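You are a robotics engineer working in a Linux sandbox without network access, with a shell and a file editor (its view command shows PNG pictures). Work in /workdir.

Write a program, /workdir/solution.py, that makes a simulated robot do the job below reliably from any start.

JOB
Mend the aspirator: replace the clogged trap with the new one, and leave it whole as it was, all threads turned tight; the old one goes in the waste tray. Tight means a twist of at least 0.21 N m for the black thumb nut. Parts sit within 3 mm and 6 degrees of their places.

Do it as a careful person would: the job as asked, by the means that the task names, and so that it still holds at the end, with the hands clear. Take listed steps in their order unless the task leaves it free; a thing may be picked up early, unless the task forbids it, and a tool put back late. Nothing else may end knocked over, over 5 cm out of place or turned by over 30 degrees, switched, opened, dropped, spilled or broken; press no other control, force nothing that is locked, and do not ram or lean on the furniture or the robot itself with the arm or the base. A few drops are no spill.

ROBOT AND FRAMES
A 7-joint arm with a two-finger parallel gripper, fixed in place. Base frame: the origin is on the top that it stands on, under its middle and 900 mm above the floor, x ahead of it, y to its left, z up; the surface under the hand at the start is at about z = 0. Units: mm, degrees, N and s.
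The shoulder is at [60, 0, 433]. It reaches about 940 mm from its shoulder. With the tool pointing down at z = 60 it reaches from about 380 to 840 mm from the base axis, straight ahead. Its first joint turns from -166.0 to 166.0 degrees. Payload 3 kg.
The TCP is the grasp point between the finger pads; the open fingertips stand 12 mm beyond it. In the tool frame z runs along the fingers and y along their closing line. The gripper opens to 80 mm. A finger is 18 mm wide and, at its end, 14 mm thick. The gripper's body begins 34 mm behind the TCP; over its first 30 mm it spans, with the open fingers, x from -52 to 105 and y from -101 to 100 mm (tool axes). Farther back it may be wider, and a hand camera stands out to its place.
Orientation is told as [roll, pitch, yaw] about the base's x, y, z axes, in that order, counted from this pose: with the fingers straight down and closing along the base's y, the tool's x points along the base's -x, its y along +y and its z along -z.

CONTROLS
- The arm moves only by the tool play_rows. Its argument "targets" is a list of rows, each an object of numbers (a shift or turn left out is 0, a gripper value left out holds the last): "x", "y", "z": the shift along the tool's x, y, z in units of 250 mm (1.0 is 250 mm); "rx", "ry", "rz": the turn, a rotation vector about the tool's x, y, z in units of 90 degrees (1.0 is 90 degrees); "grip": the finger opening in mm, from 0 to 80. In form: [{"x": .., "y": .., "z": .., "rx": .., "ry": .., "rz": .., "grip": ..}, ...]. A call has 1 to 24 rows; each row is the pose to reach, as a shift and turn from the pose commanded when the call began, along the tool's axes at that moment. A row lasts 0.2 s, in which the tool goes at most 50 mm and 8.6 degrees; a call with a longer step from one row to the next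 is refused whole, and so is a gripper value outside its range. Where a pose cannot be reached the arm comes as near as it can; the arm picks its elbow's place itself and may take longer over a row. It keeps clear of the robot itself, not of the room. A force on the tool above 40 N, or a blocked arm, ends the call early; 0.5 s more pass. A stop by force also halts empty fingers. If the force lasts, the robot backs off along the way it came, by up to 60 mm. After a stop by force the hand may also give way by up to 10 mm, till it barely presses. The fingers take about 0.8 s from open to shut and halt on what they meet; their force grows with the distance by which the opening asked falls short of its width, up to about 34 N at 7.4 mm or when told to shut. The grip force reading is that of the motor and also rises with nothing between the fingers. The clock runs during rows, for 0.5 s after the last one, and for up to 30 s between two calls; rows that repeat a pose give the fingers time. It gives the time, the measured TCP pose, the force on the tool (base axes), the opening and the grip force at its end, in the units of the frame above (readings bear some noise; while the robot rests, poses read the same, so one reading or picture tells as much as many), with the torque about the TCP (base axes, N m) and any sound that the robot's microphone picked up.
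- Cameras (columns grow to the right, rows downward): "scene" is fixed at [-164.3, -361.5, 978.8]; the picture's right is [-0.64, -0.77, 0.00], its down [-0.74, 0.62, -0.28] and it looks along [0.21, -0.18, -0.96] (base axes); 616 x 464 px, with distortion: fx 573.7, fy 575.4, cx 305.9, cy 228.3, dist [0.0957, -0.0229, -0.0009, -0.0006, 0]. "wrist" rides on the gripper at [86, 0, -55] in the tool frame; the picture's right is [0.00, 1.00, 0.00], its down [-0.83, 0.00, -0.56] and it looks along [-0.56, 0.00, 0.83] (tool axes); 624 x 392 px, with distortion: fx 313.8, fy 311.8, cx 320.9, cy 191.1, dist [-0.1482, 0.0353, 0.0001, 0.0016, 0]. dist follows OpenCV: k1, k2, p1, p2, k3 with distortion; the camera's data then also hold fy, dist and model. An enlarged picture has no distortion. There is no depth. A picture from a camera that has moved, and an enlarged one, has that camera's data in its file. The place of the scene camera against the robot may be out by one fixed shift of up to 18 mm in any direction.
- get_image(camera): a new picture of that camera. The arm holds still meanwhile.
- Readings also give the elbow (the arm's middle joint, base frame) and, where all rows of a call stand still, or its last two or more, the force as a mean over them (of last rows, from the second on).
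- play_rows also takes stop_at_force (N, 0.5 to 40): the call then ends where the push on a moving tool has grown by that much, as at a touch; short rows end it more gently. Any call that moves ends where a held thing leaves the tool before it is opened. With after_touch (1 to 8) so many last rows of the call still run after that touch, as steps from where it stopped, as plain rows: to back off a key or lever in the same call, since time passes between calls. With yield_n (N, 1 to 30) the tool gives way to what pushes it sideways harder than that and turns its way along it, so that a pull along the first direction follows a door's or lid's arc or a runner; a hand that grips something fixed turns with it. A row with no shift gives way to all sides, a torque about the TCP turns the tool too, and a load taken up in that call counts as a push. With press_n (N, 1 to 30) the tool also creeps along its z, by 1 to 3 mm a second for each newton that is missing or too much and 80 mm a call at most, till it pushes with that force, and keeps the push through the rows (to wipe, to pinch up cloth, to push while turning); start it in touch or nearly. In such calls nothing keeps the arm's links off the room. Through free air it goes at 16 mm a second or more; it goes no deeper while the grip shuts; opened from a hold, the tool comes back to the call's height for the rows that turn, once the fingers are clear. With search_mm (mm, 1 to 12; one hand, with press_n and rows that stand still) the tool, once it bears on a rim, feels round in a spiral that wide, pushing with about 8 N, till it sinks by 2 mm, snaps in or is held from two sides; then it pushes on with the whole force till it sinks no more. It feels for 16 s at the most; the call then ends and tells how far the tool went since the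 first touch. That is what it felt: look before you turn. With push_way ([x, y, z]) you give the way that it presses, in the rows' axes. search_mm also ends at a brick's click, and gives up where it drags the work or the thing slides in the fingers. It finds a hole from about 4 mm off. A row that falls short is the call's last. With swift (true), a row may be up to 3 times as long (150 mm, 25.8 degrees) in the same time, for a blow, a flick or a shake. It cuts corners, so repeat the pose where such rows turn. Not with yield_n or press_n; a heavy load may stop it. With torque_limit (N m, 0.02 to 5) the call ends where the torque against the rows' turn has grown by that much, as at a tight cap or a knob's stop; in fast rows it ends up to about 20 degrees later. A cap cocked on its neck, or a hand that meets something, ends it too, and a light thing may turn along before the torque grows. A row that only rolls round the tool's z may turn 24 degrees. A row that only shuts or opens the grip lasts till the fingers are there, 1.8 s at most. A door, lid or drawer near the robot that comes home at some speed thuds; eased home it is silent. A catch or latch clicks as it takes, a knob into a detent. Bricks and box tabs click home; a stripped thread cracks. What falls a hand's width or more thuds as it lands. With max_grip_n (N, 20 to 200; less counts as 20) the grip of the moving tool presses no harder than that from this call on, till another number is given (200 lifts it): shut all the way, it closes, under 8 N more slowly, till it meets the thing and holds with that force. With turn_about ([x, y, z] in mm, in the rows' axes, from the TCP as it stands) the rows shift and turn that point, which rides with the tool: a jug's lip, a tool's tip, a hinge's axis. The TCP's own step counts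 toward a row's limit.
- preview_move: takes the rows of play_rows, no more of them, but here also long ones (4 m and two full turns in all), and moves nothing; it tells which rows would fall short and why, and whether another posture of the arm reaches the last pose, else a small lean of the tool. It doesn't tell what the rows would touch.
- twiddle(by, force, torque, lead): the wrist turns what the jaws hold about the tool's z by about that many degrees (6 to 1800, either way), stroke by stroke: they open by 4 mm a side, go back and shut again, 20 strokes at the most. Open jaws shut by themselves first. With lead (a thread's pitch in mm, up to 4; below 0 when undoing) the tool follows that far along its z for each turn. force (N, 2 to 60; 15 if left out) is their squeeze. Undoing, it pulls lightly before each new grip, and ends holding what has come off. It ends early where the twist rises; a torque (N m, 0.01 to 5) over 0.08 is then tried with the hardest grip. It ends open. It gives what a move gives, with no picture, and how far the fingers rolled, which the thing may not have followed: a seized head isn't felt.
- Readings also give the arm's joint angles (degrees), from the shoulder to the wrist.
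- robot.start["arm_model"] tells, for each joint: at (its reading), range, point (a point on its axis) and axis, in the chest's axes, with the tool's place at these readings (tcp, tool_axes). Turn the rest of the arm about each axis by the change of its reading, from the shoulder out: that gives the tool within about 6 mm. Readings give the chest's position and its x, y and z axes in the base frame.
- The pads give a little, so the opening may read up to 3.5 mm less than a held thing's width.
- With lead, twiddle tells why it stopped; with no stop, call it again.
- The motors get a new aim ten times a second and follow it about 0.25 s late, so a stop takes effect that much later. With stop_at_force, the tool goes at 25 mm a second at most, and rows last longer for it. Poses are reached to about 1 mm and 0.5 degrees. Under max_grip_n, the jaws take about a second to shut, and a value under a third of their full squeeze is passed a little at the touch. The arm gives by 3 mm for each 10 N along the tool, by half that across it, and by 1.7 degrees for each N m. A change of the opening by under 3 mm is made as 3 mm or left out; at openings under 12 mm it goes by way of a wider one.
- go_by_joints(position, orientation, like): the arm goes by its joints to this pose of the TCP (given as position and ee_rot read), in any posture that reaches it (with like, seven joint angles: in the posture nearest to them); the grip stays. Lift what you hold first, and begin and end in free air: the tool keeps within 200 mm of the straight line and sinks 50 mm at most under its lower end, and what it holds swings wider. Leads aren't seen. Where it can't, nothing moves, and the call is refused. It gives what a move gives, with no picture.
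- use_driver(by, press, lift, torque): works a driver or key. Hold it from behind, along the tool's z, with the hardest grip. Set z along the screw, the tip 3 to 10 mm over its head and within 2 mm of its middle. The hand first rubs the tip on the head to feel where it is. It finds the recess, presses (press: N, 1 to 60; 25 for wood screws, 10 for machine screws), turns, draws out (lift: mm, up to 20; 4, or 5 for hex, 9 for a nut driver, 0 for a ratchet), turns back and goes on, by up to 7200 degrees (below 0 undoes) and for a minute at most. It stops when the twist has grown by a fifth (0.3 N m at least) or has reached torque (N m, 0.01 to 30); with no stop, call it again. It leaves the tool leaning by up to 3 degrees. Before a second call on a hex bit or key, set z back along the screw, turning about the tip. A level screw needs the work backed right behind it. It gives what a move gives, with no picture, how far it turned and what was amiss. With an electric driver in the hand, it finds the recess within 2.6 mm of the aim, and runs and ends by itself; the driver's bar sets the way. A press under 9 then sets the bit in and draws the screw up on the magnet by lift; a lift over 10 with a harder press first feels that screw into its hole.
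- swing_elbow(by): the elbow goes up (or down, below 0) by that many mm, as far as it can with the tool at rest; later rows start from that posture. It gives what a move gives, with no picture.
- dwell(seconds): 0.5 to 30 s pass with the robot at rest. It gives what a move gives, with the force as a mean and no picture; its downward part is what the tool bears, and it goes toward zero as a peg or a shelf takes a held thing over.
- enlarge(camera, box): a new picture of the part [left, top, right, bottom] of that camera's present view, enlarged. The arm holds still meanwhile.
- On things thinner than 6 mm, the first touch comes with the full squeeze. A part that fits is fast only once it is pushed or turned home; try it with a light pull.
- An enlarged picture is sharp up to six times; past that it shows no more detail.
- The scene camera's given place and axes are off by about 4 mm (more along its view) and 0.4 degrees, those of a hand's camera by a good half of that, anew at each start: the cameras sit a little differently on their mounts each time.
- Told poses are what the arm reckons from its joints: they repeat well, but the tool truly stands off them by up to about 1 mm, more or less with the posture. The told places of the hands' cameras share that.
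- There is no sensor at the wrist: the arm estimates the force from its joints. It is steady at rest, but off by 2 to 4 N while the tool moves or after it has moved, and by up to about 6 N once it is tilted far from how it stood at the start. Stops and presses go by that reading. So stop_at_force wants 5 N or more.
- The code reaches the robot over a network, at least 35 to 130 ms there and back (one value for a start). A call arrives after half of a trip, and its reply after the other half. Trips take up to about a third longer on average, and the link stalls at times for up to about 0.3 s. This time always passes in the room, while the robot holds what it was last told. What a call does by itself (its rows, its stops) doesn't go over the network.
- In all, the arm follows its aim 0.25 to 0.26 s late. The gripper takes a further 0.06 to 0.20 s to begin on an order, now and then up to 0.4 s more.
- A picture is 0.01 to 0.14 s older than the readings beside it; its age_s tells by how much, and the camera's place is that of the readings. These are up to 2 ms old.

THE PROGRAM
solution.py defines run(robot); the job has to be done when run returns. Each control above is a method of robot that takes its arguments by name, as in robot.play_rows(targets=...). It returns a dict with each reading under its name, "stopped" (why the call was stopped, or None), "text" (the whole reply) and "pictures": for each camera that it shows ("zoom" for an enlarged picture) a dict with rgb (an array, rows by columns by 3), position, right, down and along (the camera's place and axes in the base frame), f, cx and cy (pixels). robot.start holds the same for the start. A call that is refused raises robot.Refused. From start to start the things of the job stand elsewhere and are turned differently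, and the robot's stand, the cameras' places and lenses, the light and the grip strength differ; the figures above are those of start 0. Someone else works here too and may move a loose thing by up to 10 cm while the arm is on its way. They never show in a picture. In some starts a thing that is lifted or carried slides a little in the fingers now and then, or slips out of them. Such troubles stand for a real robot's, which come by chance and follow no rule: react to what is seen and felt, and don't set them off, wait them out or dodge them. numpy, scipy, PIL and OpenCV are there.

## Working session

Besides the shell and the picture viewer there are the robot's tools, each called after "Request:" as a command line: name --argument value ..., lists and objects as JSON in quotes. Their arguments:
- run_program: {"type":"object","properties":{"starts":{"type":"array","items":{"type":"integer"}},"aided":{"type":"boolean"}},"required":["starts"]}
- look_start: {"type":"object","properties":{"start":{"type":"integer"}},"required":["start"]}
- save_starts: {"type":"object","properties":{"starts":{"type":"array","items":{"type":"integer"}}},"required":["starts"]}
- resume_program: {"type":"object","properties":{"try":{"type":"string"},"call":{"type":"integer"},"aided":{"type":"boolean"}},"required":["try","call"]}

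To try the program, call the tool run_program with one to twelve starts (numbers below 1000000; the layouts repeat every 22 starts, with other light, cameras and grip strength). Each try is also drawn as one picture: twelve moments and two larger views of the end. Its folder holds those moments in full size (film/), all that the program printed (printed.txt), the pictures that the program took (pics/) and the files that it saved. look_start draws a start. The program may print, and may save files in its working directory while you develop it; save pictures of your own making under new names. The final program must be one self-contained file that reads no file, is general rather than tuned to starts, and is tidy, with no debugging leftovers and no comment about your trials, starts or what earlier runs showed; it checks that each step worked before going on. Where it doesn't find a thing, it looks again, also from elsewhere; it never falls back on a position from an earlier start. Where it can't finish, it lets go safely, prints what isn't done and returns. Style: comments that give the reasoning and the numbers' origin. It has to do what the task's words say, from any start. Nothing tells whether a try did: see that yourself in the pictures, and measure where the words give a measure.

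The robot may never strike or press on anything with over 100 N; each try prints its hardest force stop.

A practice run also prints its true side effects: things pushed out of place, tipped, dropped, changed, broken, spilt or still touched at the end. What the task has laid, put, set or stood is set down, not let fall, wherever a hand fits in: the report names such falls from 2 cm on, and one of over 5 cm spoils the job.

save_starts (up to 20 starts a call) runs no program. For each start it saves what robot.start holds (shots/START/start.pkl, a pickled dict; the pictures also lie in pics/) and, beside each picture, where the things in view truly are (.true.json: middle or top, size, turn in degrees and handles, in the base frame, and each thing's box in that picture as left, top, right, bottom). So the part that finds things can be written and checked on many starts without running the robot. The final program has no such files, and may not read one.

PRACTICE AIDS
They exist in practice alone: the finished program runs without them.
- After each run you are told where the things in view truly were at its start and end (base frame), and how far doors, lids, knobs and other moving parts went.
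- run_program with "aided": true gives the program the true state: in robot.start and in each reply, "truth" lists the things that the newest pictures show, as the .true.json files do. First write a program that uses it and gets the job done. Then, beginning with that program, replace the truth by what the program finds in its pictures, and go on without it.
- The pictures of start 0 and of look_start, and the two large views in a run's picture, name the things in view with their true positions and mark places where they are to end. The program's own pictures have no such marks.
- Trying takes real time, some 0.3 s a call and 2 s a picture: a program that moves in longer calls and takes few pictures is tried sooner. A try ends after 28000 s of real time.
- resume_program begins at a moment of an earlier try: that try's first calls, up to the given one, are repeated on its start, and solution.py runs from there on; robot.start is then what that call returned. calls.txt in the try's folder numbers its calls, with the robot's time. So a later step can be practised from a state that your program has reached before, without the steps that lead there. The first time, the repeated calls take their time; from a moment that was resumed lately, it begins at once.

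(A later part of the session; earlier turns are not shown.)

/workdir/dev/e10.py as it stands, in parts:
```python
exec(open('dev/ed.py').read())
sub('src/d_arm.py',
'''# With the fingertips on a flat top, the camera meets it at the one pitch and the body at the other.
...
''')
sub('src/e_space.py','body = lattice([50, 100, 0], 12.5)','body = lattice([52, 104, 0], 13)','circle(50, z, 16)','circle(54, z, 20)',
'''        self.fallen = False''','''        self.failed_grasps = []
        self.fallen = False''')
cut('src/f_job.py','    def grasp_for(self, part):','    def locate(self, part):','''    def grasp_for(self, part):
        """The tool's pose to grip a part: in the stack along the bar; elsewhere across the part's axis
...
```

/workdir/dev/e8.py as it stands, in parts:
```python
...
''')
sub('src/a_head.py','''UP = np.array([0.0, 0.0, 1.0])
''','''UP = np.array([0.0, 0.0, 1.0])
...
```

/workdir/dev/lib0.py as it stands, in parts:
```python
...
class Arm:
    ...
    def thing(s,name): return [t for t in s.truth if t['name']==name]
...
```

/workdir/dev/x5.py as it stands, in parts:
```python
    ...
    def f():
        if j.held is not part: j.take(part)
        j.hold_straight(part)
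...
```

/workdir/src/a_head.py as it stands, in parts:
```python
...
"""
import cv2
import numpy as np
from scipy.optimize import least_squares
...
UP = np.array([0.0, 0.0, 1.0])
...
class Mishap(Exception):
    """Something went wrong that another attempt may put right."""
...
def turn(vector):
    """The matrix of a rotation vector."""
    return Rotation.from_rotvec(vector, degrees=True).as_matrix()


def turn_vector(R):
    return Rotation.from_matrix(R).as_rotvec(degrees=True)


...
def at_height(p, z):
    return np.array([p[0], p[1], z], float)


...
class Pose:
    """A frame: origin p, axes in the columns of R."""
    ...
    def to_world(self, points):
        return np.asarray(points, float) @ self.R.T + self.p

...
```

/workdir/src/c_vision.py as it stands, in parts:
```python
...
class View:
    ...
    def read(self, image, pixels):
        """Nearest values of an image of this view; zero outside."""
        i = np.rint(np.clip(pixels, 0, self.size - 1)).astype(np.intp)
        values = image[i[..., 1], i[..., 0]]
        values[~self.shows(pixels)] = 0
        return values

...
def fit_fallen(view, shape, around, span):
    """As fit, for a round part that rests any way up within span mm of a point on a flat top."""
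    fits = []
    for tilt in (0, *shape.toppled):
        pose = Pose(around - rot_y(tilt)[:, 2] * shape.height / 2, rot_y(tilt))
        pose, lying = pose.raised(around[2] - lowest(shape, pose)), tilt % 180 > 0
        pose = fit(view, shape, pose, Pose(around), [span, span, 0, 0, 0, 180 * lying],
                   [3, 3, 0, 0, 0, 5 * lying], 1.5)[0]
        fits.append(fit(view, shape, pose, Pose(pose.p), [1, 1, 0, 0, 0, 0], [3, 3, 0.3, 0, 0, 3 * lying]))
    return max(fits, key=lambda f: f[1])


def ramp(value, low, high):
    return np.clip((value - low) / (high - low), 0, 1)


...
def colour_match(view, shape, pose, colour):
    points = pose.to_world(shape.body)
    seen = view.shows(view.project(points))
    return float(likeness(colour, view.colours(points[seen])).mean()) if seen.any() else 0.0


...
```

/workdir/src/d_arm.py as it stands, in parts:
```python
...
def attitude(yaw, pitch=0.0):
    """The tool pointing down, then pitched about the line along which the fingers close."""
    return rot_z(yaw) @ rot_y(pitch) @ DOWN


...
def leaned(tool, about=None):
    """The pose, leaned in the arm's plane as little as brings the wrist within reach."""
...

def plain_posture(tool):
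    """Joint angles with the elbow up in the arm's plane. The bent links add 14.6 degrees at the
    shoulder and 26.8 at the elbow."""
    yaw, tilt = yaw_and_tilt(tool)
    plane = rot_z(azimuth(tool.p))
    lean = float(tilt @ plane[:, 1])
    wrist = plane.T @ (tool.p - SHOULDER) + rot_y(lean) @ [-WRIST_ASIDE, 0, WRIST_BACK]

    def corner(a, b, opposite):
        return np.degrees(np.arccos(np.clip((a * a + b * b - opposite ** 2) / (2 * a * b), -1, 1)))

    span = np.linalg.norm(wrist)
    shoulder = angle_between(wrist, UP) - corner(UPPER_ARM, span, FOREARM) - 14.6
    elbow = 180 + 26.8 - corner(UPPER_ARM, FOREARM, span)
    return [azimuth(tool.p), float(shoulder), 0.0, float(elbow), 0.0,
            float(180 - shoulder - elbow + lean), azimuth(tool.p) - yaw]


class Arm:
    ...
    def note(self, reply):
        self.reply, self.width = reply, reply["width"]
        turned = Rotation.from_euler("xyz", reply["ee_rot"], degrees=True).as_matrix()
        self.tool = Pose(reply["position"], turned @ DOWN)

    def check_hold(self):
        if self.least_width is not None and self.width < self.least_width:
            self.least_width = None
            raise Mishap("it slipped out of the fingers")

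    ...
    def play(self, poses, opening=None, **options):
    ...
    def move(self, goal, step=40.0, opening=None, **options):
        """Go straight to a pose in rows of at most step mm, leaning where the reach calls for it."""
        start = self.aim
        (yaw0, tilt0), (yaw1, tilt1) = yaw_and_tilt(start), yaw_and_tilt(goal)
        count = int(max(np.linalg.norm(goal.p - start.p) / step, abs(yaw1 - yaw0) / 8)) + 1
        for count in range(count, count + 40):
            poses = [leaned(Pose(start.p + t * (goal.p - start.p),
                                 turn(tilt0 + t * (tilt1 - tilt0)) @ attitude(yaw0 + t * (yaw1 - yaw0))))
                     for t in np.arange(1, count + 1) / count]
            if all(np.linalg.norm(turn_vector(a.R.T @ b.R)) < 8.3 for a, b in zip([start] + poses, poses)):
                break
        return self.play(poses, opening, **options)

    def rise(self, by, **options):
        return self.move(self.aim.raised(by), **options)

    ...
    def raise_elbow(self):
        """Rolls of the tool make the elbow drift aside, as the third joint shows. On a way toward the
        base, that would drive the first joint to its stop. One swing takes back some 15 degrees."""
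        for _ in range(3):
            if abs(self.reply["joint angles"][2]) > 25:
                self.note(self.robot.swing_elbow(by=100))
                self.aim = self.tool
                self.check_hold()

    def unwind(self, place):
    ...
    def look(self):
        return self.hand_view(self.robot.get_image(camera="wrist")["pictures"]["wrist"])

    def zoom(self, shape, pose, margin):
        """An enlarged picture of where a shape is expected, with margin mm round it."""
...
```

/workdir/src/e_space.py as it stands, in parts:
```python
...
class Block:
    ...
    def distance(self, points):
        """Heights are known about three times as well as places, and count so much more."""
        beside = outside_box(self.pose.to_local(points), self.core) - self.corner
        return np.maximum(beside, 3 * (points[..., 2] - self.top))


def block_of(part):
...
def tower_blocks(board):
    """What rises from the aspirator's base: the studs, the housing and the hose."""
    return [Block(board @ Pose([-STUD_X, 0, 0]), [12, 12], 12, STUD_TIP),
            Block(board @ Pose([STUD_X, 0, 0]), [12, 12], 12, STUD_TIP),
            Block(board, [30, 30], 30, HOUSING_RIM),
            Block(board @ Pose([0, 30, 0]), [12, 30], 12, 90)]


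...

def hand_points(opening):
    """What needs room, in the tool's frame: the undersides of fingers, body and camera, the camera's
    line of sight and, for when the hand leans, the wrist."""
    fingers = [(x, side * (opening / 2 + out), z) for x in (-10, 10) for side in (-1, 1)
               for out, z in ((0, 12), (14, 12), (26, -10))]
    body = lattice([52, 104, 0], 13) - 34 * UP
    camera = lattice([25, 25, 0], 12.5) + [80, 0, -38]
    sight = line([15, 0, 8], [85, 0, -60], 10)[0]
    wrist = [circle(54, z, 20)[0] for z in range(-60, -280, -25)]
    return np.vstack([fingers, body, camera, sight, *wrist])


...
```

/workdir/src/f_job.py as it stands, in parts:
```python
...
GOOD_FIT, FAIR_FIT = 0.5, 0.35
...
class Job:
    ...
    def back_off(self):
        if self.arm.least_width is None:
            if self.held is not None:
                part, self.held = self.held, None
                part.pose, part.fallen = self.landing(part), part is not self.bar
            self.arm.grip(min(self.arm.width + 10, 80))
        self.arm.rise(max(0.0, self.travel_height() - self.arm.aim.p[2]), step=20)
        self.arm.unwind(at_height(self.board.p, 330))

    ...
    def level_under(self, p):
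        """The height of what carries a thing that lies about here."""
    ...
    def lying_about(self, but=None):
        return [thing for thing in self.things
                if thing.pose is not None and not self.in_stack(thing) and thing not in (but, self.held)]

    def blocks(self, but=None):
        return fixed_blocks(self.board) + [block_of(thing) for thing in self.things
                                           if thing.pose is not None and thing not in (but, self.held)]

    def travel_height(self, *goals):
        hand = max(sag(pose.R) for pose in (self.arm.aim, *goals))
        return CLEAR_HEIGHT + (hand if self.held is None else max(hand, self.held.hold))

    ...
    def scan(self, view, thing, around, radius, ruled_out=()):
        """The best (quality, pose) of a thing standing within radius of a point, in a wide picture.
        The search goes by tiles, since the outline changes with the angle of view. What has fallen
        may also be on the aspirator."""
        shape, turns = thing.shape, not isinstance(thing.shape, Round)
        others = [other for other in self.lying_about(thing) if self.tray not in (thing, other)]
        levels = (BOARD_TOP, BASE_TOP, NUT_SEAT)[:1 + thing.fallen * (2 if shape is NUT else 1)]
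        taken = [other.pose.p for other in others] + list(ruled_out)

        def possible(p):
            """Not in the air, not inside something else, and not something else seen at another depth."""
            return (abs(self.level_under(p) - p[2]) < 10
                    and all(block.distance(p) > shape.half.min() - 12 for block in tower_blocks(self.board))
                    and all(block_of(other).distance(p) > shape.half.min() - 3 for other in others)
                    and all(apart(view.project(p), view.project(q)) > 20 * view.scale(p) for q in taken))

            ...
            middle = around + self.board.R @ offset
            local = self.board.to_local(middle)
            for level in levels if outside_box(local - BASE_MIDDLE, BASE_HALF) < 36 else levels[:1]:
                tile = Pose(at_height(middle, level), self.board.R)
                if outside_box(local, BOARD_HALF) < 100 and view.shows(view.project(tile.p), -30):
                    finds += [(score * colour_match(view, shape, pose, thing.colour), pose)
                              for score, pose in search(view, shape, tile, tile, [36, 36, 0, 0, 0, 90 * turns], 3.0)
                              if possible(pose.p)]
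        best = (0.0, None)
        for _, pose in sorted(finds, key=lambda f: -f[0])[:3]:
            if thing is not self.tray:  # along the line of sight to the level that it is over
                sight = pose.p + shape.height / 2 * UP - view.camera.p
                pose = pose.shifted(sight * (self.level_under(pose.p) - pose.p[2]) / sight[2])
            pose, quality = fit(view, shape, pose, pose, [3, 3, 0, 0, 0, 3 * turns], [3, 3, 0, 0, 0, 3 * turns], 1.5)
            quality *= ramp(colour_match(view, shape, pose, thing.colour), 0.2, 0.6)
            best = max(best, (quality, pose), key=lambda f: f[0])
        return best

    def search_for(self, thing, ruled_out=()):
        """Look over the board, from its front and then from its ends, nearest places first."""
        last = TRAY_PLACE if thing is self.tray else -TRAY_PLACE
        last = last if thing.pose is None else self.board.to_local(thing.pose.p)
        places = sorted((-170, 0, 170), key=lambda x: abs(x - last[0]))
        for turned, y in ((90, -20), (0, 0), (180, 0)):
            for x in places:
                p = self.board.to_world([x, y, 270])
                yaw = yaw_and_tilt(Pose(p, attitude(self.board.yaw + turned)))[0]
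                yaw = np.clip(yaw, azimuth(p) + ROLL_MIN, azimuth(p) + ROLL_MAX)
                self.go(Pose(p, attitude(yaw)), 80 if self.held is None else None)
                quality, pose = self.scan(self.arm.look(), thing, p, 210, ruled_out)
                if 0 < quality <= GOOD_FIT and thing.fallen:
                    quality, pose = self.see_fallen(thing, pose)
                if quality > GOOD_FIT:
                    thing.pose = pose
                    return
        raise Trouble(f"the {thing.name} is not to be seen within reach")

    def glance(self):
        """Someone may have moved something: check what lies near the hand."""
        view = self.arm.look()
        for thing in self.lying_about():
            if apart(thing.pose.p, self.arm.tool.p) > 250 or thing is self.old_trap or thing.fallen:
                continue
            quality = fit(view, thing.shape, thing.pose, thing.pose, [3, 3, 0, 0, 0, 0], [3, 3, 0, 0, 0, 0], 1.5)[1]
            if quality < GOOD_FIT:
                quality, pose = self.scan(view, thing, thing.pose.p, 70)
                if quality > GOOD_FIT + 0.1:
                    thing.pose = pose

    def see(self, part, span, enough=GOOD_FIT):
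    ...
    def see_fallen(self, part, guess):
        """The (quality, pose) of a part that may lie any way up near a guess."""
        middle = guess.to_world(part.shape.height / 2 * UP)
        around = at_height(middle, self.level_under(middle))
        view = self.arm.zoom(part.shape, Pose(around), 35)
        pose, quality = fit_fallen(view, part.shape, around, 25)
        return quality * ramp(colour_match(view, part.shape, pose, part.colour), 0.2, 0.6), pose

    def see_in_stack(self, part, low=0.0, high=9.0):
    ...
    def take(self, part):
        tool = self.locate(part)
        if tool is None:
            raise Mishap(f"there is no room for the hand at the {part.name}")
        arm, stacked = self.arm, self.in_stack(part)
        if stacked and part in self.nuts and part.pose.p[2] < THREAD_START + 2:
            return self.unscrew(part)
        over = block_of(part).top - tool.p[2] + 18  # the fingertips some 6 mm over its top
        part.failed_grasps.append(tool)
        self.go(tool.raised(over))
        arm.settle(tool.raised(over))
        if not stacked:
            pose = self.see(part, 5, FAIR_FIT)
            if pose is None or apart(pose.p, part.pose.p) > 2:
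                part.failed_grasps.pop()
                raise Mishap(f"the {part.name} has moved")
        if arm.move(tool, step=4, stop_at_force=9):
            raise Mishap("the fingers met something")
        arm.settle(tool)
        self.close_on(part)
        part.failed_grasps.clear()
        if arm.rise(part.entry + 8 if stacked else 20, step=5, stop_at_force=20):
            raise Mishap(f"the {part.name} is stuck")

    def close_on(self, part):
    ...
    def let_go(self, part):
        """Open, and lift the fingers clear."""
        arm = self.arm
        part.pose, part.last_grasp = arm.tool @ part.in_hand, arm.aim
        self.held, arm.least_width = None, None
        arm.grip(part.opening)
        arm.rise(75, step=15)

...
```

```bash
cd /workdir && sed -n 340,385p runs/028_start5/trace.txt | cut -c1-250
```

```text
  fit 66 _try/<lambda>/park/measure_hold BAR q 0.79 board [0.94, 0.51, 162.14] d [0.15, -0.17, -0.68] tilt 0.7 hand [0.43, -0.39, 12.46]
  fit 66 _try/<lambda>/park/measure_hold BAR q 0.80 board [-0.21, 0.4, 160.42] d [-1.0, -0.06, 1.05] tilt 0.6 hand [-0.71, -0.27, 14.18]
520.3 _try/<lambda>/park/go/travel/rise/move [0.1, 0.1, 192.7] [-0.1, -0.1, 82.2] F [-1.1, -1.6, -2.5] T -0.11 w 23.2 q [-6, 134] 86   
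521.7 _try/<lambda>/park/go/travel/move [-76.5, -9.9, 192.4] [-0.4, 0.0, 51.1] F [-0.7, -0.4, -1.9] T -0.16 w 0.0 q [-12, 117] 93  stopped in row 5: the held thing left the tool; the commanded pose is now the measured one 
522.7 _try/back_off/grip [-76.4, -9.8, 192.3] [-0.4, -0.1, 51.2] F [-0.7, -0.2, -2.3] T -0.15 w 10.0 q [-12, 117] 93   ['heard: thud']
523.4 _try/back_off/rise/move [-76.4, -9.9, 192.3] [-0.4, -0.1, 51.2] F [-0.7, -0.2, -2.4] T -0.16 w 10.0 q [-12, 117] 93   
525.7 _try/<lambda>/take/locate/search_for/go/travel/move [0.5, -19.6, 269.7] [0.2, 0.1, -7.8] F [0.5, -0.8, -1.9] T -0.13 w 79.6 q [-24, 134] 106   
  fit 67 _try/<lambda>/take/locate/search_for/scan BAR q 0.50 board [44.18, 228.89, 0.0] d [0.14, 0.59, 0.0] tilt 0.0 hand [-248.98, -44.42, 269.11]
  fit 67 _try/<lambda>/take/locate/search_for/scan BAR q 0.44 board [106.24, 236.5, 0.0] d [-0.18, 2.09, 0.0] tilt 0.0 hand [-256.65, -106.47, 268.88]
  fit 67 _try/<lambda>/take/locate/search_for/scan BAR q 0.47 board [-46.05, 217.89, 0.0] d [1.36, 1.76, 0.0] tilt 0.0 hand [-237.91, 45.8, 269.45]
543.6 _try/<lambda>/take/locate/search_for/go/travel/move [-169.7, -19.7, 270.0] [0.0, 0.1, -7.8] F [-2.4, 0.0, -1.1] T -0.04 w 79.6 q [-21, 94] 99   
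  fit 68 _try/<lambda>/take/locate/search_for/scan BAR q 0.38 board [1.89, 109.58, 8.0] d [1.89, -1.42, 0.0] tilt 0.0 hand [-129.92, -171.43, 261.77]
  fit 68 _try/<lambda>/take/locate/search_for/scan BAR q 0.39 board [14.49, 109.51, 8.0] d [4.49, -1.49, 0.0] tilt 0.0 hand [-129.86, -184.03, 261.77]
  fit 68 _try/<lambda>/take/locate/search_for/scan BAR q 0.42 board [-43.12, 216.94, 0.0] d [-1.21, 1.11, 0.0] tilt 0.0 hand [-237.25, -126.33, 269.59]
560.6 _try/<lambda>/take/locate/search_for/go/travel/move [170.4, -19.5, 270.0] [0.2, -0.1, -7.7] F [-2.4, -0.1, -2.4] T -0.06 w 79.6 q [-25, 165] 103   
561.5 _try/<lambda>/take/locate/search_for/go/travel/raise_elbow [169.9, -19.4, 270.0] [0.1, -0.1, -7.7] F [-2.4, -0.1, -2.4] T -0.06 w 79.6 q [-25, 165] 103   
562.4 _try/<lambda>/take/locate/search_for/go/travel/raise_elbow [169.9, -19.4, 270.0] [0.1, -0.1, -7.7] F [-2.4, -0.2, -2.5] T -0.06 w 79.6 q [-25, 165] 103   
563.2 _try/<lambda>/take/locate/search_for/go/travel/raise_elbow [169.9, -19.4, 270.0] [0.1, -0.1, -7.7] F [-2.5, -0.2, -2.5] T -0.06 w 79.6 q [-25, 165] 103   
564.0 _try/<lambda>/take/locate/search_for/go/travel/move [170.2, -20.4, 269.8] [0.1, -0.1, -7.7] F [-2.8, -0.3, -2.1] T -0.09 w 79.6 q [-25, 165] 103   
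  fit 69 _try/<lambda>/take/locate/search_for/scan BAR q 0.33 board [346.13, -62.26, 0.0] d [-3.11, -1.91, 0.0] tilt 0.0 hand [42.48, -176.33, 269.42]
  fit 69 _try/<lambda>/take/locate/search_for/scan BAR q 0.34 board [344.97, -53.39, 0.0] d [-2.77, -2.1, 0.0] tilt 0.0 hand [33.61, -175.17, 269.44]
  fit 69 _try/<lambda>/take/locate/search_for/scan BAR q 0.54 board [293.49, 57.71, 8.0] d [-1.33, 1.47, 0.0] tilt 0.0 hand [-77.54, -123.78, 261.72]
  fit 70 _try/<lambda>/take/locate/search_for/scan BAR q 0.33 board [345.74, -62.59, 0.0] d [-2.84, -2.35, 0.0] tilt 0.0 hand [42.81, -175.93, 269.42]
  fit 70 _try/<lambda>/take/locate/search_for/scan BAR q 0.33 board [345.54, -57.83, 0.0] d [-1.33, -1.74, 0.0] tilt 0.0 hand [38.06, -175.74, 269.43]
  fit 70 _try/<lambda>/take/locate/search_for/scan BAR q 0.47 board [1.82, 223.88, 0.0] d [0.26, 1.69, 0.0] tilt 0.0 hand [-243.96, 167.73, 270.52]
597.4 _try/<lambda>/take/locate/search_for/go/travel/raise_elbow [170.2, -20.4, 269.8] [0.1, -0.1, -7.7] F [-2.7, -0.3, -1.9] T -0.09 w 79.6 q [-25, 165] 103   
598.2 _try/<lambda>/take/locate/search_for/go/travel/raise_elbow [170.2, -20.4, 269.8] [0.1, -0.1, -7.7] F [-2.7, -0.3, -2.0] T -0.09 w 79.6 q [-25, 165] 103   
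599.1 _try/<lambda>/take/locate/search_for/go/travel/raise_elbow [170.2, -20.4, 269.8] [0.1, -0.1, -7.7] F [-2.6, -0.3, -2.0] T -0.09 w 79.6 q [-25, 165] 103   
600.8 _try/<lambda>/take/locate/search_for/go/travel/move [0.2, -20.0, 269.0] [-0.3, 0.0, -7.7] F [-0.2, -0.2, -2.9] T -0.18 w 79.6 q [-28, 133] 110   
601.6 _try/<lambda>/take/locate/search_for/go/travel/raise_elbow [0.1, -19.9, 269.0] [-0.2, 0.0, -7.8] F [-0.1, -0.5, -2.7] T -0.17 w 79.6 q [-28, 133] 110   
602.5 _try/<lambda>/take/locate/search_for/go/travel/raise_elbow [0.1, -19.9, 269.0] [-0.2, 0.0, -7.8] F [-0.1, -0.4, -2.8] T -0.17 w 79.6 q [-28, 133] 110   
603.4 _try/<lambda>/take/locate/search_for/go/travel/raise_elbow [0.1, -19.9, 269.0] [-0.2, 0.0, -7.8] F [0.0, -0.5, -2.8] T -0.17 w 79.6 q [-28, 133] 110   
604.1 _try/<lambda>/take/locate/search_for/go/travel/move [0.1, -19.7, 270.3] [-0.2, 0.0, -7.7] F [0.0, -0.6, -2.7] T -0.16 w 79.6 q [-28, 133] 110   
  fit 71 _try/<lambda>/take/locate/search_for/scan BAR q 0.44 board [-69.37, 214.23, 0.0] d [-0.5, 1.39, 0.0] tilt 0.0 hand [-234.03, 70.2, 270.06]
  fit 71 _try/<lambda>/take/locate/search_for/scan BAR q 0.44 board [-35.87, 218.42, 0.0] d [1.33, 2.28, 0.0] tilt 0.0 hand [-238.19, 36.71, 270.17]
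  fit 71 _try/<lambda>/take/locate/search_for/scan BAR q 0.44 board [-30.89, 112.09, 8.0] d [3.11, -1.91, 0.0] tilt 0.0 hand [-131.86, 31.79, 262.19]
621.3 _try/<lambda>/take/locate/search_for/go/travel/raise_elbow [0.1, -19.6, 270.2] [-0.2, 0.0, -7.8] F [-0.1, -0.5, -2.7] T -0.17 w 79.6 q [-28, 133] 110   
622.2 _try/<lambda>/take/locate/search_for/go/travel/raise_elbow [0.1, -19.6, 270.2] [-0.2, 0.0, -7.8] F [-0.1, -0.5, -2.8] T -0.18 w 79.6 q [-28, 133] 110   
623.0 _try/<lambda>/take/locate/search_for/go/travel/raise_elbow [0.1, -19.6, 270.2] [-0.2, 0.0, -7.8] F [-0.1, -0.6, -2.7] T -0.17 w 79.6 q [-28, 133] 110   
625.4 _try/<lambda>/take/locate/search_for/go/travel/move [-170.2, -20.5, 271.7] [0.2, 0.3, -7.8] F [-2.5, 0.6, -1.0] T -0.04 w 79.6 q [-23, 94] 101   
  fit 72 _try/<lambda>/take/locate/search_for/scan BAR q 0.43 board [58.79, 110.38, 8.0] d [0.79, -0.62, 0.0] tilt 0.0 hand [-132.47, -229.74, 262.21]
  fit 72 _try/<lambda>/take/locate/search_for/scan BAR q 0.38 board [5.18, 114.88, 8.0] d [-0.82, 3.88, 0.0] tilt 0.0 hand [-136.91, -176.14, 262.37]
  fit 72 _try/<lambda>/take/locate/search_for/scan BAR q 0.46 board [43.11, 227.62, 0.0] d [-1.96, 2.7, 0.0] tilt 0.0 hand [-249.73, -213.99, 269.65]
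646.8 _try/<lambda>/take/locate/search_for/go/travel/move [10.4, -9.6, 271.2] [-0.1, -0.2, 135.4] F [-3.1, -0.7, -0.7] T -0.19 w 79.6 q [-3, 136] 84   
650.6 _try/<lambda>/take/locate/search_for/go/travel/move [170.1, -0.0, 270.5] [-0.2, 0.3, -97.5] F [-1.3, 1.0, -0.8] T -0.07 w 79.6 q [-12, 165] 88   
  fit 73 _try/<lambda>/take/locate/search_for/scan BAR q 0.35 board [125.73, 249.1, 0.0] d [0.41, -3.28, 0.0] tilt 0.0 hand [41.86, 250.27, 269.85]
```

```bash
cd /workdir && awk '/^DROP/{n++} n==1' runs/028_start12/trace.txt | grep -v "fit_fallen\|raise_elbow" | cut -c1-190 | sed 's#_get/_try/f/take/##' | head -50
```

```text
DROP thumb nut ['([199.0, -30.0, 22.0], 90)']
166.2 _drop/back_off/grip [93.9, -18.9, 179.6] [0.4, 15.1, 31.8] F [0.0, -2.1, -0.8] T -0.08 w 10.0 q [25, 157] 1   
167.0 _drop/back_off/rise/move [94.0, -19.2, 192.8] [0.5, 15.0, 31.7] F [1.1, -2.7, -1.3] T -0.26 w 10.0 q [26, 157] 1   
173.0 locate/search_for/go/travel/move [169.4, -19.3, 270.5] [-18.8, 1.6, -58.1] F [0.3, -2.5, -0.8] T -0.18 w 80.1 q [32, 166] -2   
174.9 locate/search_for/go/travel/move [170.2, -20.1, 270.4] [-18.8, 1.7, -58.4] F [0.4, -2.4, 0.1] T -0.03 w 80.1 q [22, 167] 6   
  fit 26 locate/search_for/scan NUT q 0.23 board [197.79, -29.37, 8.0] d [-2.21, -3.37, 0.0] tilt 0.0 hand [1.2, 58.46, 257.44]
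  fit 26 locate/search_for/scan NUT q 0.22 board [18.0, 43.45, 54.0] d [-3.0, -0.55, 0.0] tilt 0.0 hand [-68.68, 213.75, 153.78]
  fit 26 locate/search_for/scan NUT q 0.17 board [-20.15, 148.92, 0.0] d [0.05, -1.43, 0.0] tilt 0.0 hand [-175.37, 267.1, 189.34]
  fallen 27 thumb nut q 0.53 [199.3, -30.3, 22.7] tilt 90 truth ['([199.0, -30.0, 22.0], 90)']
  fit 28 locate/search_for/scan NUT q 0.20 board [18.11, 43.54, 54.0] d [-2.89, -0.46, 0.0] tilt 0.0 hand [-68.77, 213.64, 153.81]
  fit 28 locate/search_for/scan NUT q 0.20 board [-20.03, 148.69, 0.0] d [0.16, 1.43, 0.0] tilt 0.0 hand [-175.15, 266.99, 189.38]
  fit 28 locate/search_for/scan NUT q 0.07 board [-20.3, 60.24, 54.0] d [-1.3, 1.24, 0.0] tilt 0.0 hand [-85.14, 249.98, 140.93]
  fallen 29 thumb nut q 0.25 [16.8, 37.0, 62.0] tilt 0 truth ['([199.0, -30.0, 22.0], 90)']
180.1 locate/search_for/go/travel/move [0.4, -19.4, 269.5] [-0.3, 0.3, -58.0] F [-1.0, -0.6, 0.6] T 0.0 w 80.1 q [26, 150] 2   
183.5 locate/search_for/go/travel/move [0.6, -19.9, 269.9] [0.2, 0.0, -58.0] F [-1.1, -0.4, 0.9] T 0.04 w 80.1 q [26, 150] 2   
  fit 30 locate/search_for/scan NUT q 0.34 board [93.39, 78.3, 8.0] d [-0.61, 1.3, 0.0] tilt 0.0 hand [-98.31, -93.57, 261.57]
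  fit 30 locate/search_for/scan NUT q 0.32 board [79.85, 50.95, 54.0] d [0.85, 0.95, 0.0] tilt 0.0 hand [-70.93, -79.91, 215.62]
  fit 30 locate/search_for/scan NUT q 0.20 board [87.81, 108.29, 8.0] d [-0.19, 0.29, 0.0] tilt 0.0 hand [-128.29, -87.95, 261.59]
  fallen 31 thumb nut q 0.42 [70.5, 63.6, 22.7] tilt 90 truth ['([199.0, -30.0, 22.0], 90)']
189.5 locate/search_for/go/travel/move [-170.8, -20.0, 269.9] [-0.3, 0.0, -58.0] F [-0.2, -3.3, -0.1] T -0.17 w 80.1 q [23, 115] 7   
  fit 32 locate/search_for/scan NUT q 0.27 board [-392.83, 169.04, 0.0] d [-1.38, -0.83, 0.0] tilt 0.0 hand [-188.73, 223.73, 268.73]
  fit 32 locate/search_for/scan NUT q 0.28 board [58.94, 107.81, 8.0] d [0.94, -0.19, 0.0] tilt 0.0 hand [-128.22, -228.17, 263.1]
  fit 32 locate/search_for/scan NUT q 0.21 board [-287.81, 108.11, 8.0] d [-1.81, -2.89, 0.0] tilt 0.0 hand [-127.97, 118.57, 261.28]
  fallen 33 thumb nut q 0.23 [60.1, 107.7, 16.0] tilt 0 truth ['([199.0, -30.0, 22.0], 90)']
195.5 locate/search_for/go/travel/move [4.5, -10.4, 270.1] [-0.3, 0.3, 81.1] F [-1.0, -0.6, 0.3] T -0.17 w 80.1 q [37, 151] -9   
199.6 locate/search_for/go/travel/move [169.5, 0.0, 270.3] [-2.8, -17.9, -147.3] F [-0.5, -0.5, -2.1] T -0.01 w 80.1 q [11, 167] 12   
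  fit 34 locate/search_for/scan NUT q 0.28 board [188.09, -29.92, 8.0] d [-2.91, 0.08, 0.0] tilt 0.0 hand [63.27, -17.61, 256.37]
  fit 34 locate/search_for/scan NUT q 0.24 board [304.78, -227.38, 0.0] d [0.31, -2.22, 0.0] tilt 0.0 hand [-43.3, -213.98, 308.86]
  fit 34 locate/search_for/scan NUT q 0.19 board [391.27, -12.8, 0.0] d [-0.57, -0.42, 0.0] tilt 0.0 hand [-127.77, 0.75, 325.67]
  fallen 35 thumb nut q 0.54 [214.7, -17.6, 22.7] tilt 90 truth ['([199.0, -30.0, 22.0], 90)']
205.4 locate/search_for/go/travel/move [169.2, -11.0, 269.8] [13.1, 13.0, 70.7] F [0.0, -2.0, -0.8] T 0.07 w 80.1 q [38, 166] -8   
209.2 locate/search_for/go/travel/move [169.6, -19.4, 270.0] [-19.1, 1.4, -58.3] F [-1.1, -1.9, 0.2] T 0.02 w 80.1 q [56, 165] -22   
212.5 locate/search_for/go/travel/move [169.9, -20.7, 270.2] [-18.8, 1.8, -58.4] F [-0.1, -1.3, -0.2] T 0.14 w 80.1 q [14, 167] 14   
  fit 36 locate/search_for/scan NUT q 0.24 board [17.73, 43.46, 54.0] d [-3.27, -0.54, 0.0] tilt 0.0 hand [-69.57, 213.6, 153.47]
  fit 36 locate/search_for/scan NUT q 0.23 board [9.79, 108.38, 8.0] d [3.79, -2.62, 0.0] tilt 0.0 hand [-135.83, 235.8, 192.33]
  fit 36 locate/search_for/scan NUT q 0.17 board [325.29, -62.47, 0.0] d [-1.08, -0.58, 0.0] tilt 0.0 hand [31.97, -59.96, 307.04]
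  fallen 37 thumb nut q 0.24 [16.7, 37.2, 62.0] tilt 0 truth ['([199.0, -30.0, 22.0], 90)']
215.8 locate/search_for/go/travel/move [-0.5, -19.7, 270.7] [-0.1, 0.2, -58.1] F [0.3, -2.1, 1.9] T -0.18 w 80.1 q [17, 150] 11   
  fit 38 locate/search_for/scan NUT q 0.35 board [93.98, 77.69, 8.0] d [-0.02, 0.69, 0.0] tilt 0.0 hand [-98.59, -93.68, 262.52]
  fit 38 locate/search_for/scan NUT q 0.31 board [80.06, 50.55, 54.0] d [1.06, 0.55, 0.0] tilt 0.0 hand [-71.25, -79.93, 216.59]
  fit 38 locate/search_for/scan NUT q 0.26 board [191.25, -29.88, 8.0] d [2.25, -0.88, 0.0] tilt 0.0 hand [8.66, -191.3, 263.07]
  fallen 39 thumb nut q 0.45 [71.7, 66.7, 22.7] tilt 90 truth ['([199.0, -30.0, 22.0], 90)']
219.2 locate/search_for/go/travel/move [-169.6, -19.2, 270.2] [0.0, -0.1, -58.1] F [0.2, -1.9, -0.4] T -0.05 w 80.1 q [15, 116] 14   
  fit 40 locate/search_for/scan NUT q 0.25 board [58.05, 107.55, 8.0] d [0.05, -0.45, 0.0] tilt 0.0 hand [-127.02, -227.18, 262.42]
  fit 40 locate/search_for/scan NUT q 0.17 board [-280.99, 108.48, 8.0] d [2.01, -2.52, 0.0] tilt 0.0 hand [-126.82, 111.86, 262.42]
  fit 40 locate/search_for/scan NUT q 0.34 board [-405.68, 142.22, 0.0] d [-1.9, -2.01, 0.0] tilt 0.0 hand [-160.14, 236.66, 270.48]
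  fallen 41 thumb nut q 0.16 [-401.2, 155.1, 8.0] tilt 180 truth ['([199.0, -30.0, 22.0], 90)']
225.2 locate/search_for/go/travel/move [4.5, -9.3, 270.5] [-0.1, -0.2, 81.1] F [0.7, -0.8, -0.2] T 0.12 w 80.1 q [27, 151] 0   
229.2 locate/search_for/go/travel/move [169.8, -0.2, 269.9] [-3.4, -17.6, -147.3] F [-0.1, -1.7, -0.6] T -0.04 w 80.1 q [1, 167] 20   
  fit 42 locate/search_for/scan NUT q 0.29 board [188.3, -29.69, 8.0] d [-2.7, 0.31, 0.0] tilt 0.0 hand [61.86, -14.55, 256.45]
```

```bash
cd /workdir && cat runs/028_start11/printed.txt | head; awk '/^DROP/{n++} n==1' runs/028_start11/trace.txt | grep -v "fit_fallen\|raise_elbow" | cut -c1-190 | sed 's#_get/_try/f/take/##' | head -30
```

```text
DROP thumb nut ([-237.0, 40.0, 22.0], 90)
  FAILED get the thumb nut is not to be seen within reach
DROP thumb nut ([-237.0, 40.0, 22.0], 90) ([128.0, -24.0, 16.0], 0)
  OK 40 s ([-237.0, 40.0, 22.0], 90) ([128.0, -24.0, 36.0], 0)
DROP dome ([-73.0, 3.0, 139.0], 29)
  FAILED get the dome is not to be seen within reach
DROP baffle ([134.0, 11.0, 24.0], 0)
  OK 39 s ([134.0, 11.0, 44.0], 0)
DROP baffle ([57.0, -3.0, 141.0], 12)
  FAILED get the baffle is not to be seen within reach
DROP thumb nut ['([-237.0, 40.0, 22.0], 90)']
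170.7 _drop/back_off/grip [-48.0, -6.9, 193.7] [0.3, -0.2, -57.9] F [-0.6, -1.4, -0.1] T -0.04 w 10.1 q [-7, 130] -64   
171.5 _drop/back_off/rise/move [-48.0, -6.9, 193.7] [0.3, -0.2, -57.9] F [-0.5, -1.3, -0.1] T -0.04 w 10.1 q [-7, 130] -64   
172.7 locate/go/travel/grip [-48.0, -6.9, 193.6] [0.3, -0.2, -57.9] F [-0.5, -1.5, -0.2] T -0.04 w 45.8 q [-7, 130] -64   
173.5 locate/go/travel/move [-54.3, 0.6, 232.1] [-0.2, -0.1, -57.4] F [-0.2, 0.5, 1.8] T 0.18 w 45.8 q [-8, 129] -63   
  fit 26 locate/see_in_stack NUT q 0.11 board [-52.93, -0.79, 141.0] d [1.07, -0.79, -4.5] tilt 0.0 hand [1.47, 1.7, 91.09]
  fit 27 locate/see_in_stack NUT q 0.31 board [-51.36, 2.11, 127.83] d [2.64, 2.11, -20.47] tilt 9.5 hand [3.09, -1.14, 104.27]
177.0 locate/search_for/go/travel/move [-0.7, -19.8, 270.7] [-0.4, 0.0, -148.0] F [-1.1, 0.1, 0.7] T 0.0 w 80.1 q [-21, 139] -49   
  fit 28 locate/search_for/scan NUT q 0.35 board [97.12, 77.37, 8.0] d [0.12, 0.37, 0.0] tilt 0.0 hand [-97.57, -95.59, 263.37]
  fit 28 locate/search_for/scan NUT q 0.33 board [-234.66, 38.83, 8.0] d [-0.66, 0.83, 0.0] tilt 0.0 hand [-57.73, 236.03, 261.06]
  fit 28 locate/search_for/scan NUT q 0.33 board [82.19, 50.24, 54.0] d [0.19, 0.24, 0.0] tilt 0.0 hand [-70.38, -81.09, 217.27]
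  fallen 29 thumb nut q 0.38 [76.4, 78.0, 22.7] tilt 90 truth ['([-237.0, 40.0, 22.0], 90)']
180.6 locate/search_for/go/travel/move [-170.6, -20.9, 269.0] [-0.5, -0.2, -147.7] F [0.4, -1.2, 0.9] T -0.09 w 80.1 q [-15, 102] -54   
  fit 30 locate/search_for/scan NUT q 0.18 board [-280.63, 108.98, 8.0] d [2.37, -2.02, 0.0] tilt 0.0 hand [-129.08, 112.11, 260.48]
  fit 30 locate/search_for/scan NUT q 0.21 board [72.24, 107.36, 8.0] d [-0.76, -0.64, 0.0] tilt 0.0 hand [-126.99, -240.74, 263.56]
  fit 30 locate/search_for/scan NUT q 0.23 board [-390.05, 219.15, 0.0] d [1.5, -3.13, 0.0] tilt 0.0 hand [-239.36, 221.45, 267.91]
  fallen 31 thumb nut q 0.11 [-416.0, 209.2, 14.7] tilt 90 truth ['([-237.0, 40.0, 22.0], 90)']
185.2 locate/search_for/go/travel/move [169.9, -19.3, 270.7] [-2.9, 0.7, -147.6] F [-0.8, -0.2, 0.5] T 0.02 w 80.1 q [-20, 167] -60   
  fit 32 locate/search_for/scan NUT q 0.34 board [15.99, 35.25, 54.0] d [0.99, 0.25, 0.0] tilt 0.0 hand [-57.65, 164.44, 207.96]
  fit 32 locate/search_for/scan NUT q 0.22 board [339.81, 77.57, 0.0] d [-1.6, -0.98, 0.0] tilt 0.0 hand [-99.63, -156.39, 277.77]
  fit 32 locate/search_for/scan NUT q 0.19 board [-72.76, 107.12, 8.0] d [-2.76, -0.88, 0.0] tilt 0.0 hand [-130.34, 255.14, 248.54]
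  fallen 33 thumb nut q 0.38 [16.6, 36.1, 62.0] tilt 0 truth ['([-237.0, 40.0, 22.0], 90)']
191.1 locate/search_for/go/travel/move [80.2, -8.5, 270.4] [1.7, 0.7, -5.0] F [0.0, -0.8, -0.5] T -0.12 w 80.1 q [-45, 152] -31   
194.9 locate/search_for/go/travel/move [-0.7, 0.3, 270.5] [0.1, -0.4, 121.4] F [-0.1, -0.1, 0.4] T 0.05 w 80.1 q [-44, 138] -29   
198.4 locate/search_for/go/travel/move [0.3, -0.4, 269.4] [0.3, 0.1, 121.2] F [-0.6, -0.1, 0.2] T 0.15 w 80.1 q [-44, 139] -28   
  fit 34 locate/search_for/scan NUT q 0.39 board [157.52, -2.29, 8.0] d [-0.48, 0.71, 0.0] tilt 0.0 hand [-157.65, -0.48, 261.13]
  fit 34 locate/search_for/scan NUT q 0.25 board [120.87, 33.51, 8.0] d [-1.13, -0.49, 0.0] tilt 0.0 hand [-120.36, 34.67, 261.38]
  fit 34 locate/search_for/scan NUT q 0.30 board [117.6, 245.33, 0.0] d [-0.49, -0.82, 0.0] tilt 0.0 hand [-113.32, 246.34, 270.5]
  fallen 35 thumb nut q 0.36 [151.6, -18.1, 22.7] tilt 90 truth ['([-237.0, 40.0, 22.0], 90)']
204.6 locate/search_for/go/travel/move [-169.9, 0.1, 270.6] [-0.2, -0.1, 122.5] F [0.9, -0.6, -0.7] T 0.09 w 80.1 q [-31, 101] -41   
```

```bash
cd /workdir && cat dev/ed.py && cp -r src dev/src_028 && cat > dev/e11.py <<'EOF'
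import sys; sys.path.insert(0,'dev')
def sub(f,a,b):
    s=open(f).read(); assert s.count(a)==1,(f,a,s.count(a)); open(f,'w').write(s.replace(a,b))
A,D,E,F='src/a_head.py','src/d_arm.py','src/e_space.py','src/f_job.py'
sub(D,'''        for count in range(count, count + 40):
            poses = [leaned(Pose(start.p + t * (goal.p - start.p),
                                 turn(tilt0 + t * (tilt1 - tilt0)) @ attitude(yaw0 + t * (yaw1 - yaw0))))
                     for t in np.arange(1, count + 1) / count]
            if all(np.linalg.norm(turn_vector(a.R.T @ b.R)) < 8.3 for a, b in zip([start] + poses, poses)):
                break
        return self.play(poses, opening, **options)
''','''        poses = [start]
        for t in np.arange(1, count + 1) / count:
            R = turn(tilt0 + t * (tilt1 - tilt0)) @ attitude(yaw0 + t * (yaw1 - yaw0))
            poses += in_rows(poses[-1], leaned(Pose(start.p + t * (goal.p - start.p), R)))
        return self.play(poses[1:], opening, **options)
''')
sub(D,'''def plain_posture(tool):''','''def in_rows(a, b):
    """The way from pose a to pose b, cut so that no piece turns by more than a row's 8.6 degrees."""
    vector = turn_vector(b.R @ a.R.T)
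    count = int(np.linalg.norm(vector) / 8.4) + 1
    return [Pose(a.p + t * (b.p - a.p), turn(t * vector) @ a.R) for t in np.arange(1, count + 1) / count]


def plain_posture(tool):''')
sub(D,'''        for _ in range(3):
            if abs(self.reply["joint angles"][2]) > 25:
                self.note(self.robot.swing_elbow(by=100))
                self.aim = self.tool
                self.check_hold()
''','''        before = np.inf
        while 25 < abs(self.reply["joint angles"][2]) < before - 3:
            before = abs(self.reply["joint angles"][2])
            self.note(self.robot.swing_elbow(by=100))
            self.aim = self.tool
            self.check_hold()
''')
sub(A,'''import cv2
''','''from functools import lru_cache

import cv2
''')
sub(E,'''def hand_points(opening):''','''@lru_cache
def hand_points(opening):''')
sub(F,'''        self.arm.rise(max(0.0, self.travel_height() - self.arm.aim.p[2]), step=20)
''','''        if self.held is None:
            self.arm.rise(max(0.0, self.travel_height() - self.arm.aim.p[2]), step=20)
        else:
            self.lift(self.travel_height() - self.arm.aim.p[2])
''')
sub(F,'''        if arm.rise(part.entry + 8 if stacked else 20, step=5, stop_at_force=20):
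            raise Mishap(f"the {part.name} is stuck")
''','''        self.lift(part.entry + 8 if stacked else 20)

    def lift(self, by):
        """Lift the held part, or leave it where it is stuck: some 16 N on a stud tip the aspirator.
        The first 7 mm only take off any push, so the pull is read after them."""
        arm, part, start = self.arm, self.held, self.arm.aim
        arm.rise(7, step=4)
        if arm.reply["wrist_force"][2] < -14 or arm.rise(max(by - 7, 1), step=5, stop_at_force=14):
            arm.move(start, step=5, stop_at_force=25)
            self.let_go(part)
            raise Mishap(f"the {part.name} is stuck")
''')
sub(F,'''    def blocks(self, but=None):''','''    def neighbours(self, thing):
        """What cannot be in one place with a thing; anything may lie in the tray."""
        return [other for other in self.lying_about(thing) if self.tray not in (thing, other)]

    def may_rest(self, thing, p):
        """Not in the air, and not inside something else."""
        radius = thing.shape.half.min()
        return (abs(self.level_under(p) - p[2]) < 10
                and all(block.distance(p) > radius - 12 for block in tower_blocks(self.board))
                and all(block_of(other).distance(p) > radius - 6 for other in self.neighbours(thing)))

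    def blocks(self, but=None):''')
sub(F,'''        """The best (quality, pose) of a thing standing within radius of a point, in a wide picture.
        The search''','''        """The best few (quality, pose) of a thing standing within radius of a point, in a wide picture.
        The search''')
sub(F,'''        others = [other for other in self.lying_about(thing) if self.tray not in (thing, other)]
        levels''','''        levels''')
sub(F,'''for other in others] + list(ruled_out)''','''for other in self.neighbours(thing)] + list(ruled_out)''')
sub(F,'''            """Not in the air, not inside something else, and not something else seen at another depth."""
            return (abs(self.level_under(p) - p[2]) < 10
                    and all(block.distance(p) > shape.half.min() - 12 for block in tower_blocks(self.board))
                    and all(block_of(other).distance(p) > shape.half.min() - 3 for other in others)
                    and all(''','''            """Nor may it be something else, seen at another depth."""
            return (self.may_rest(thing, p)
                    and all(''')
sub(F,'''        best = (0.0, None)
        for _, pose in sorted(finds''','''        fits = []
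        for _, pose in sorted(finds''')
sub(F,'''            quality *= ramp(colour_match(view, shape, pose, thing.colour), 0.2, 0.6)
            best = max(best, (quality, pose), key=lambda f: f[0])
        return best
''','''            fits.append((quality * ramp(colour_match(view, shape, pose, thing.colour), 0.2, 0.6), pose))
        return sorted(fits, key=lambda f: -f[0])
''')
sub(F,'''                quality, pose = self.scan(self.arm.look(), thing, p, 210, ruled_out)
                if 0 < quality <= GOOD_FIT and thing.fallen:
                    quality, pose = self.see_fallen(thing, pose)
                if quality > GOOD_FIT:
                    thing.pose = pose
                    return
''','''                for quality, pose in self.scan(self.arm.look(), thing, p, 210, ruled_out):
                    if 0.15 < quality <= GOOD_FIT and thing.fallen:
                        quality, pose = self.see_fallen(thing, pose)
                    if quality > GOOD_FIT:
                        thing.pose = pose
                        return
''')
sub(F,'''                quality, pose = self.scan(view, thing, thing.pose.p, 70)
                if quality > GOOD_FIT + 0.1:
                    thing.pose = pose
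''','''                finds = self.scan(view, thing, thing.pose.p, 70)
                if finds and finds[0][0] > GOOD_FIT + 0.1:
                    thing.pose = finds[0][1]
''')
sub(F,'''        middle = guess.to_world(part.shape.height / 2 * UP)
        around = at_height(middle, self.level_under(middle))
        view = self.arm.zoom(part.shape, Pose(around), 35)
        pose, quality = fit_fallen(view, part.shape, around, 25)
        return quality * ramp(colour_match(view, part.shape, pose, part.colour), 0.2, 0.6), pose
''','''        def under(pose):
            middle = pose.to_world(part.shape.height / 2 * UP)
            return at_height(middle, self.level_under(middle))

        view = self.arm.zoom(part.shape, Pose(under(guess)), 35)
        pose, quality = fit_fallen(view, part.shape, under(guess), 25)
        quality *= ramp(colour_match(view, part.shape, pose, part.colour), 0.2, 0.6)
        return quality * self.may_rest(part, under(pose)), pose
''')
EOF
python3 dev/e11.py && dev/build.sh dev/hook.py && cat dev/x4.py && cat dev/sumup.py
```

```text
def sub(f,*pairs):
    s=open(f).read()
    for a,b in zip(pairs[::2],pairs[1::2]):
        assert s.count(a)==1,(f,a,s.count(a))
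        s=s.replace(a,b)
    open(f,'w').write(s)
def cut(f,a,b,new):
    s=open(f).read(); assert s.count(a)==1,(a,s.count(a)); i=s.index(a); j=s.index(b,i+1) if b else len(s)
    open(f,'w').write(s[:i]+new+s[j:])
1606 solution.py

# ---- practice only: let the held part go somewhere along a carry, to try the recovery
_rng=np.random.default_rng(int(_tm.time()*1e6)%2**31); _plan={}; _gone={}; _PD=0.22
class _Rob:
    def __init__(s,r): s.r=r
    def __getattr__(s,k): return getattr(s.r,k)
    def play_rows(s,targets,**k):
        j=_J[0]; part=j.held; arm=j.arm
        if part is None or arm.least_width is None or 'x' not in targets[0]: return s.r.play_rows(targets=targets,**k)
        key=len(j.steps)
        if key not in _plan: _plan[key]=_rng.uniform(40,280) if _rng.random()<_PD else None; _gone[key]=0
        if _plan[key] is None: return s.r.play_rows(targets=targets,**k)
        P=np.array([[0,0,0]]+[[t['x'],t['y'],t['z']] for t in targets])*250; D=_gone[key]+np.cumsum(np.linalg.norm(np.diff(P,axis=0),axis=1)); _gone[key]=D[-1]
        if D[-1]<_plan[key]: return s.r.play_rows(targets=targets,**k)
        i=int(np.argmax(D>=_plan[key])); _plan[key]=None; rows=[dict(t) for t in targets[:i+2]]; rows[i]['grip']=min(arm.width+6,80)
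        s.r.play_rows(targets=rows); r=s.r.play_rows(targets=[{'grip':0.0}]); r['stopped']='the held thing left the tool'
        T=s.r.get_image(camera='scene').get('truth',[])+s.r.get_image(camera='wrist').get('truth',[])
        T={str((_r(j.board.to_local(t['centre']),0),t['tilt'])) for t in T if part.name in t['name']}
        print('DROP',part.name,_r(j.board.to_local(r['position']),0),'->',*T); _t('DROP',part.name,T)
        return r
_run2=run
def run(robot): _run2(_Rob(robot))
# sumup.py RUN : anomalies and tightening of every start of a run
import re,sys,glob,numpy as np
for d in sorted(glob.glob(f'runs/{sys.argv[1]}_start*'),key=lambda s:int(s.split('start')[1])):
    L=open(d+'/trace.txt').read().split('\n'); out=[]; tight=[]; tw=[]; off=[]; closed=False; best={}
    for i,l in enumerate(L):
        m=re.match(r'  fit (\d+) (\S+) (\S+) q (\S+) board (\[.*?\]) d (\[.*?\]) tilt (\S+)',l)
        if m:
            k=(int(m[1]),m[2],m[3]); q=float(m[4])
            if 'glance' in m[2] or 'scan' in m[2]: k+=(i,)
            if k not in best or q>best[k][0]+0.1: best[k]=(q,eval(m[5]),eval(m[6]),float(m[7]))
            continue
        if 'limit' in l or 'left' in l or 'blocked' in l or 'short' in l or 'felt' in l or 'thud' in l or 'crack' in l: out.append('   '+l[:230])
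        f=re.search(r' F (\[.*?\])',l)
        if f and np.hypot(*eval(f[1])[:2])>9.5: out.append('   '+l[:130])
        if 'enter/settle/move' in l and 'enter/move' in L[i-1] or 'follow_nut/settle ' in l or ' screw_on/lower_onto [' in l: out.append('   '+L[i-1][:100])
        m=re.search(r' T (\S+) w (\S+)',l)
        if m and 'tighten/' in l:
            if 'twist' in l: (tw if closed else off).append(float(m[1]))
            elif l.split()[1].endswith('tighten/grip'):
                if closed:
                    t=np.array(tw)-np.mean(off[1:]); tight.append('%d:%.2f/%.2f'%(len(t),t[-3:].mean(),t.max())); tw=[];off=[]
                closed=not closed
    for k,(q,b,dd,t) in best.items():
        if 'calibrate' in k[1] or 'find_' in k[1] or 'scan' in k[1]: continue
        if 'locate/see_in_stack' in k[1]: dd=[dd[0],dd[1],round(dd[2]+4.5,1)]
        if 'glance' in k[1]: continue
        if k[2]=='DOME' and -5.2<dd[2]<0 and q>0.6: continue
        if k[2]=='DOME' and abs(dd[2]+3.2)<1 and q>0.6: continue
        if q<0.58 or np.linalg.norm(dd)>(3.5 if 'see' in k[1] or 'glance' in k[1] else 2.2): out.append(f'   fit {k[:3]} q{q} at {np.round(b).tolist()} d {dd} tilt {t}')
    print(d[5:],'tight',' '.join(tight))
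    if '-q' not in sys.argv: print('\n'.join(out[:12])) if out else None
```

```bash
cd /workdir && sed -i 's/if 0.15 < quality <= GOOD_FIT/if 0.1 < quality <= GOOD_FIT/' src/f_job.py && dev/build.sh dev/hook.py && python3 -m pyflakes solution.py 2>/dev/null | head
```

```text
1606 solution.py
```

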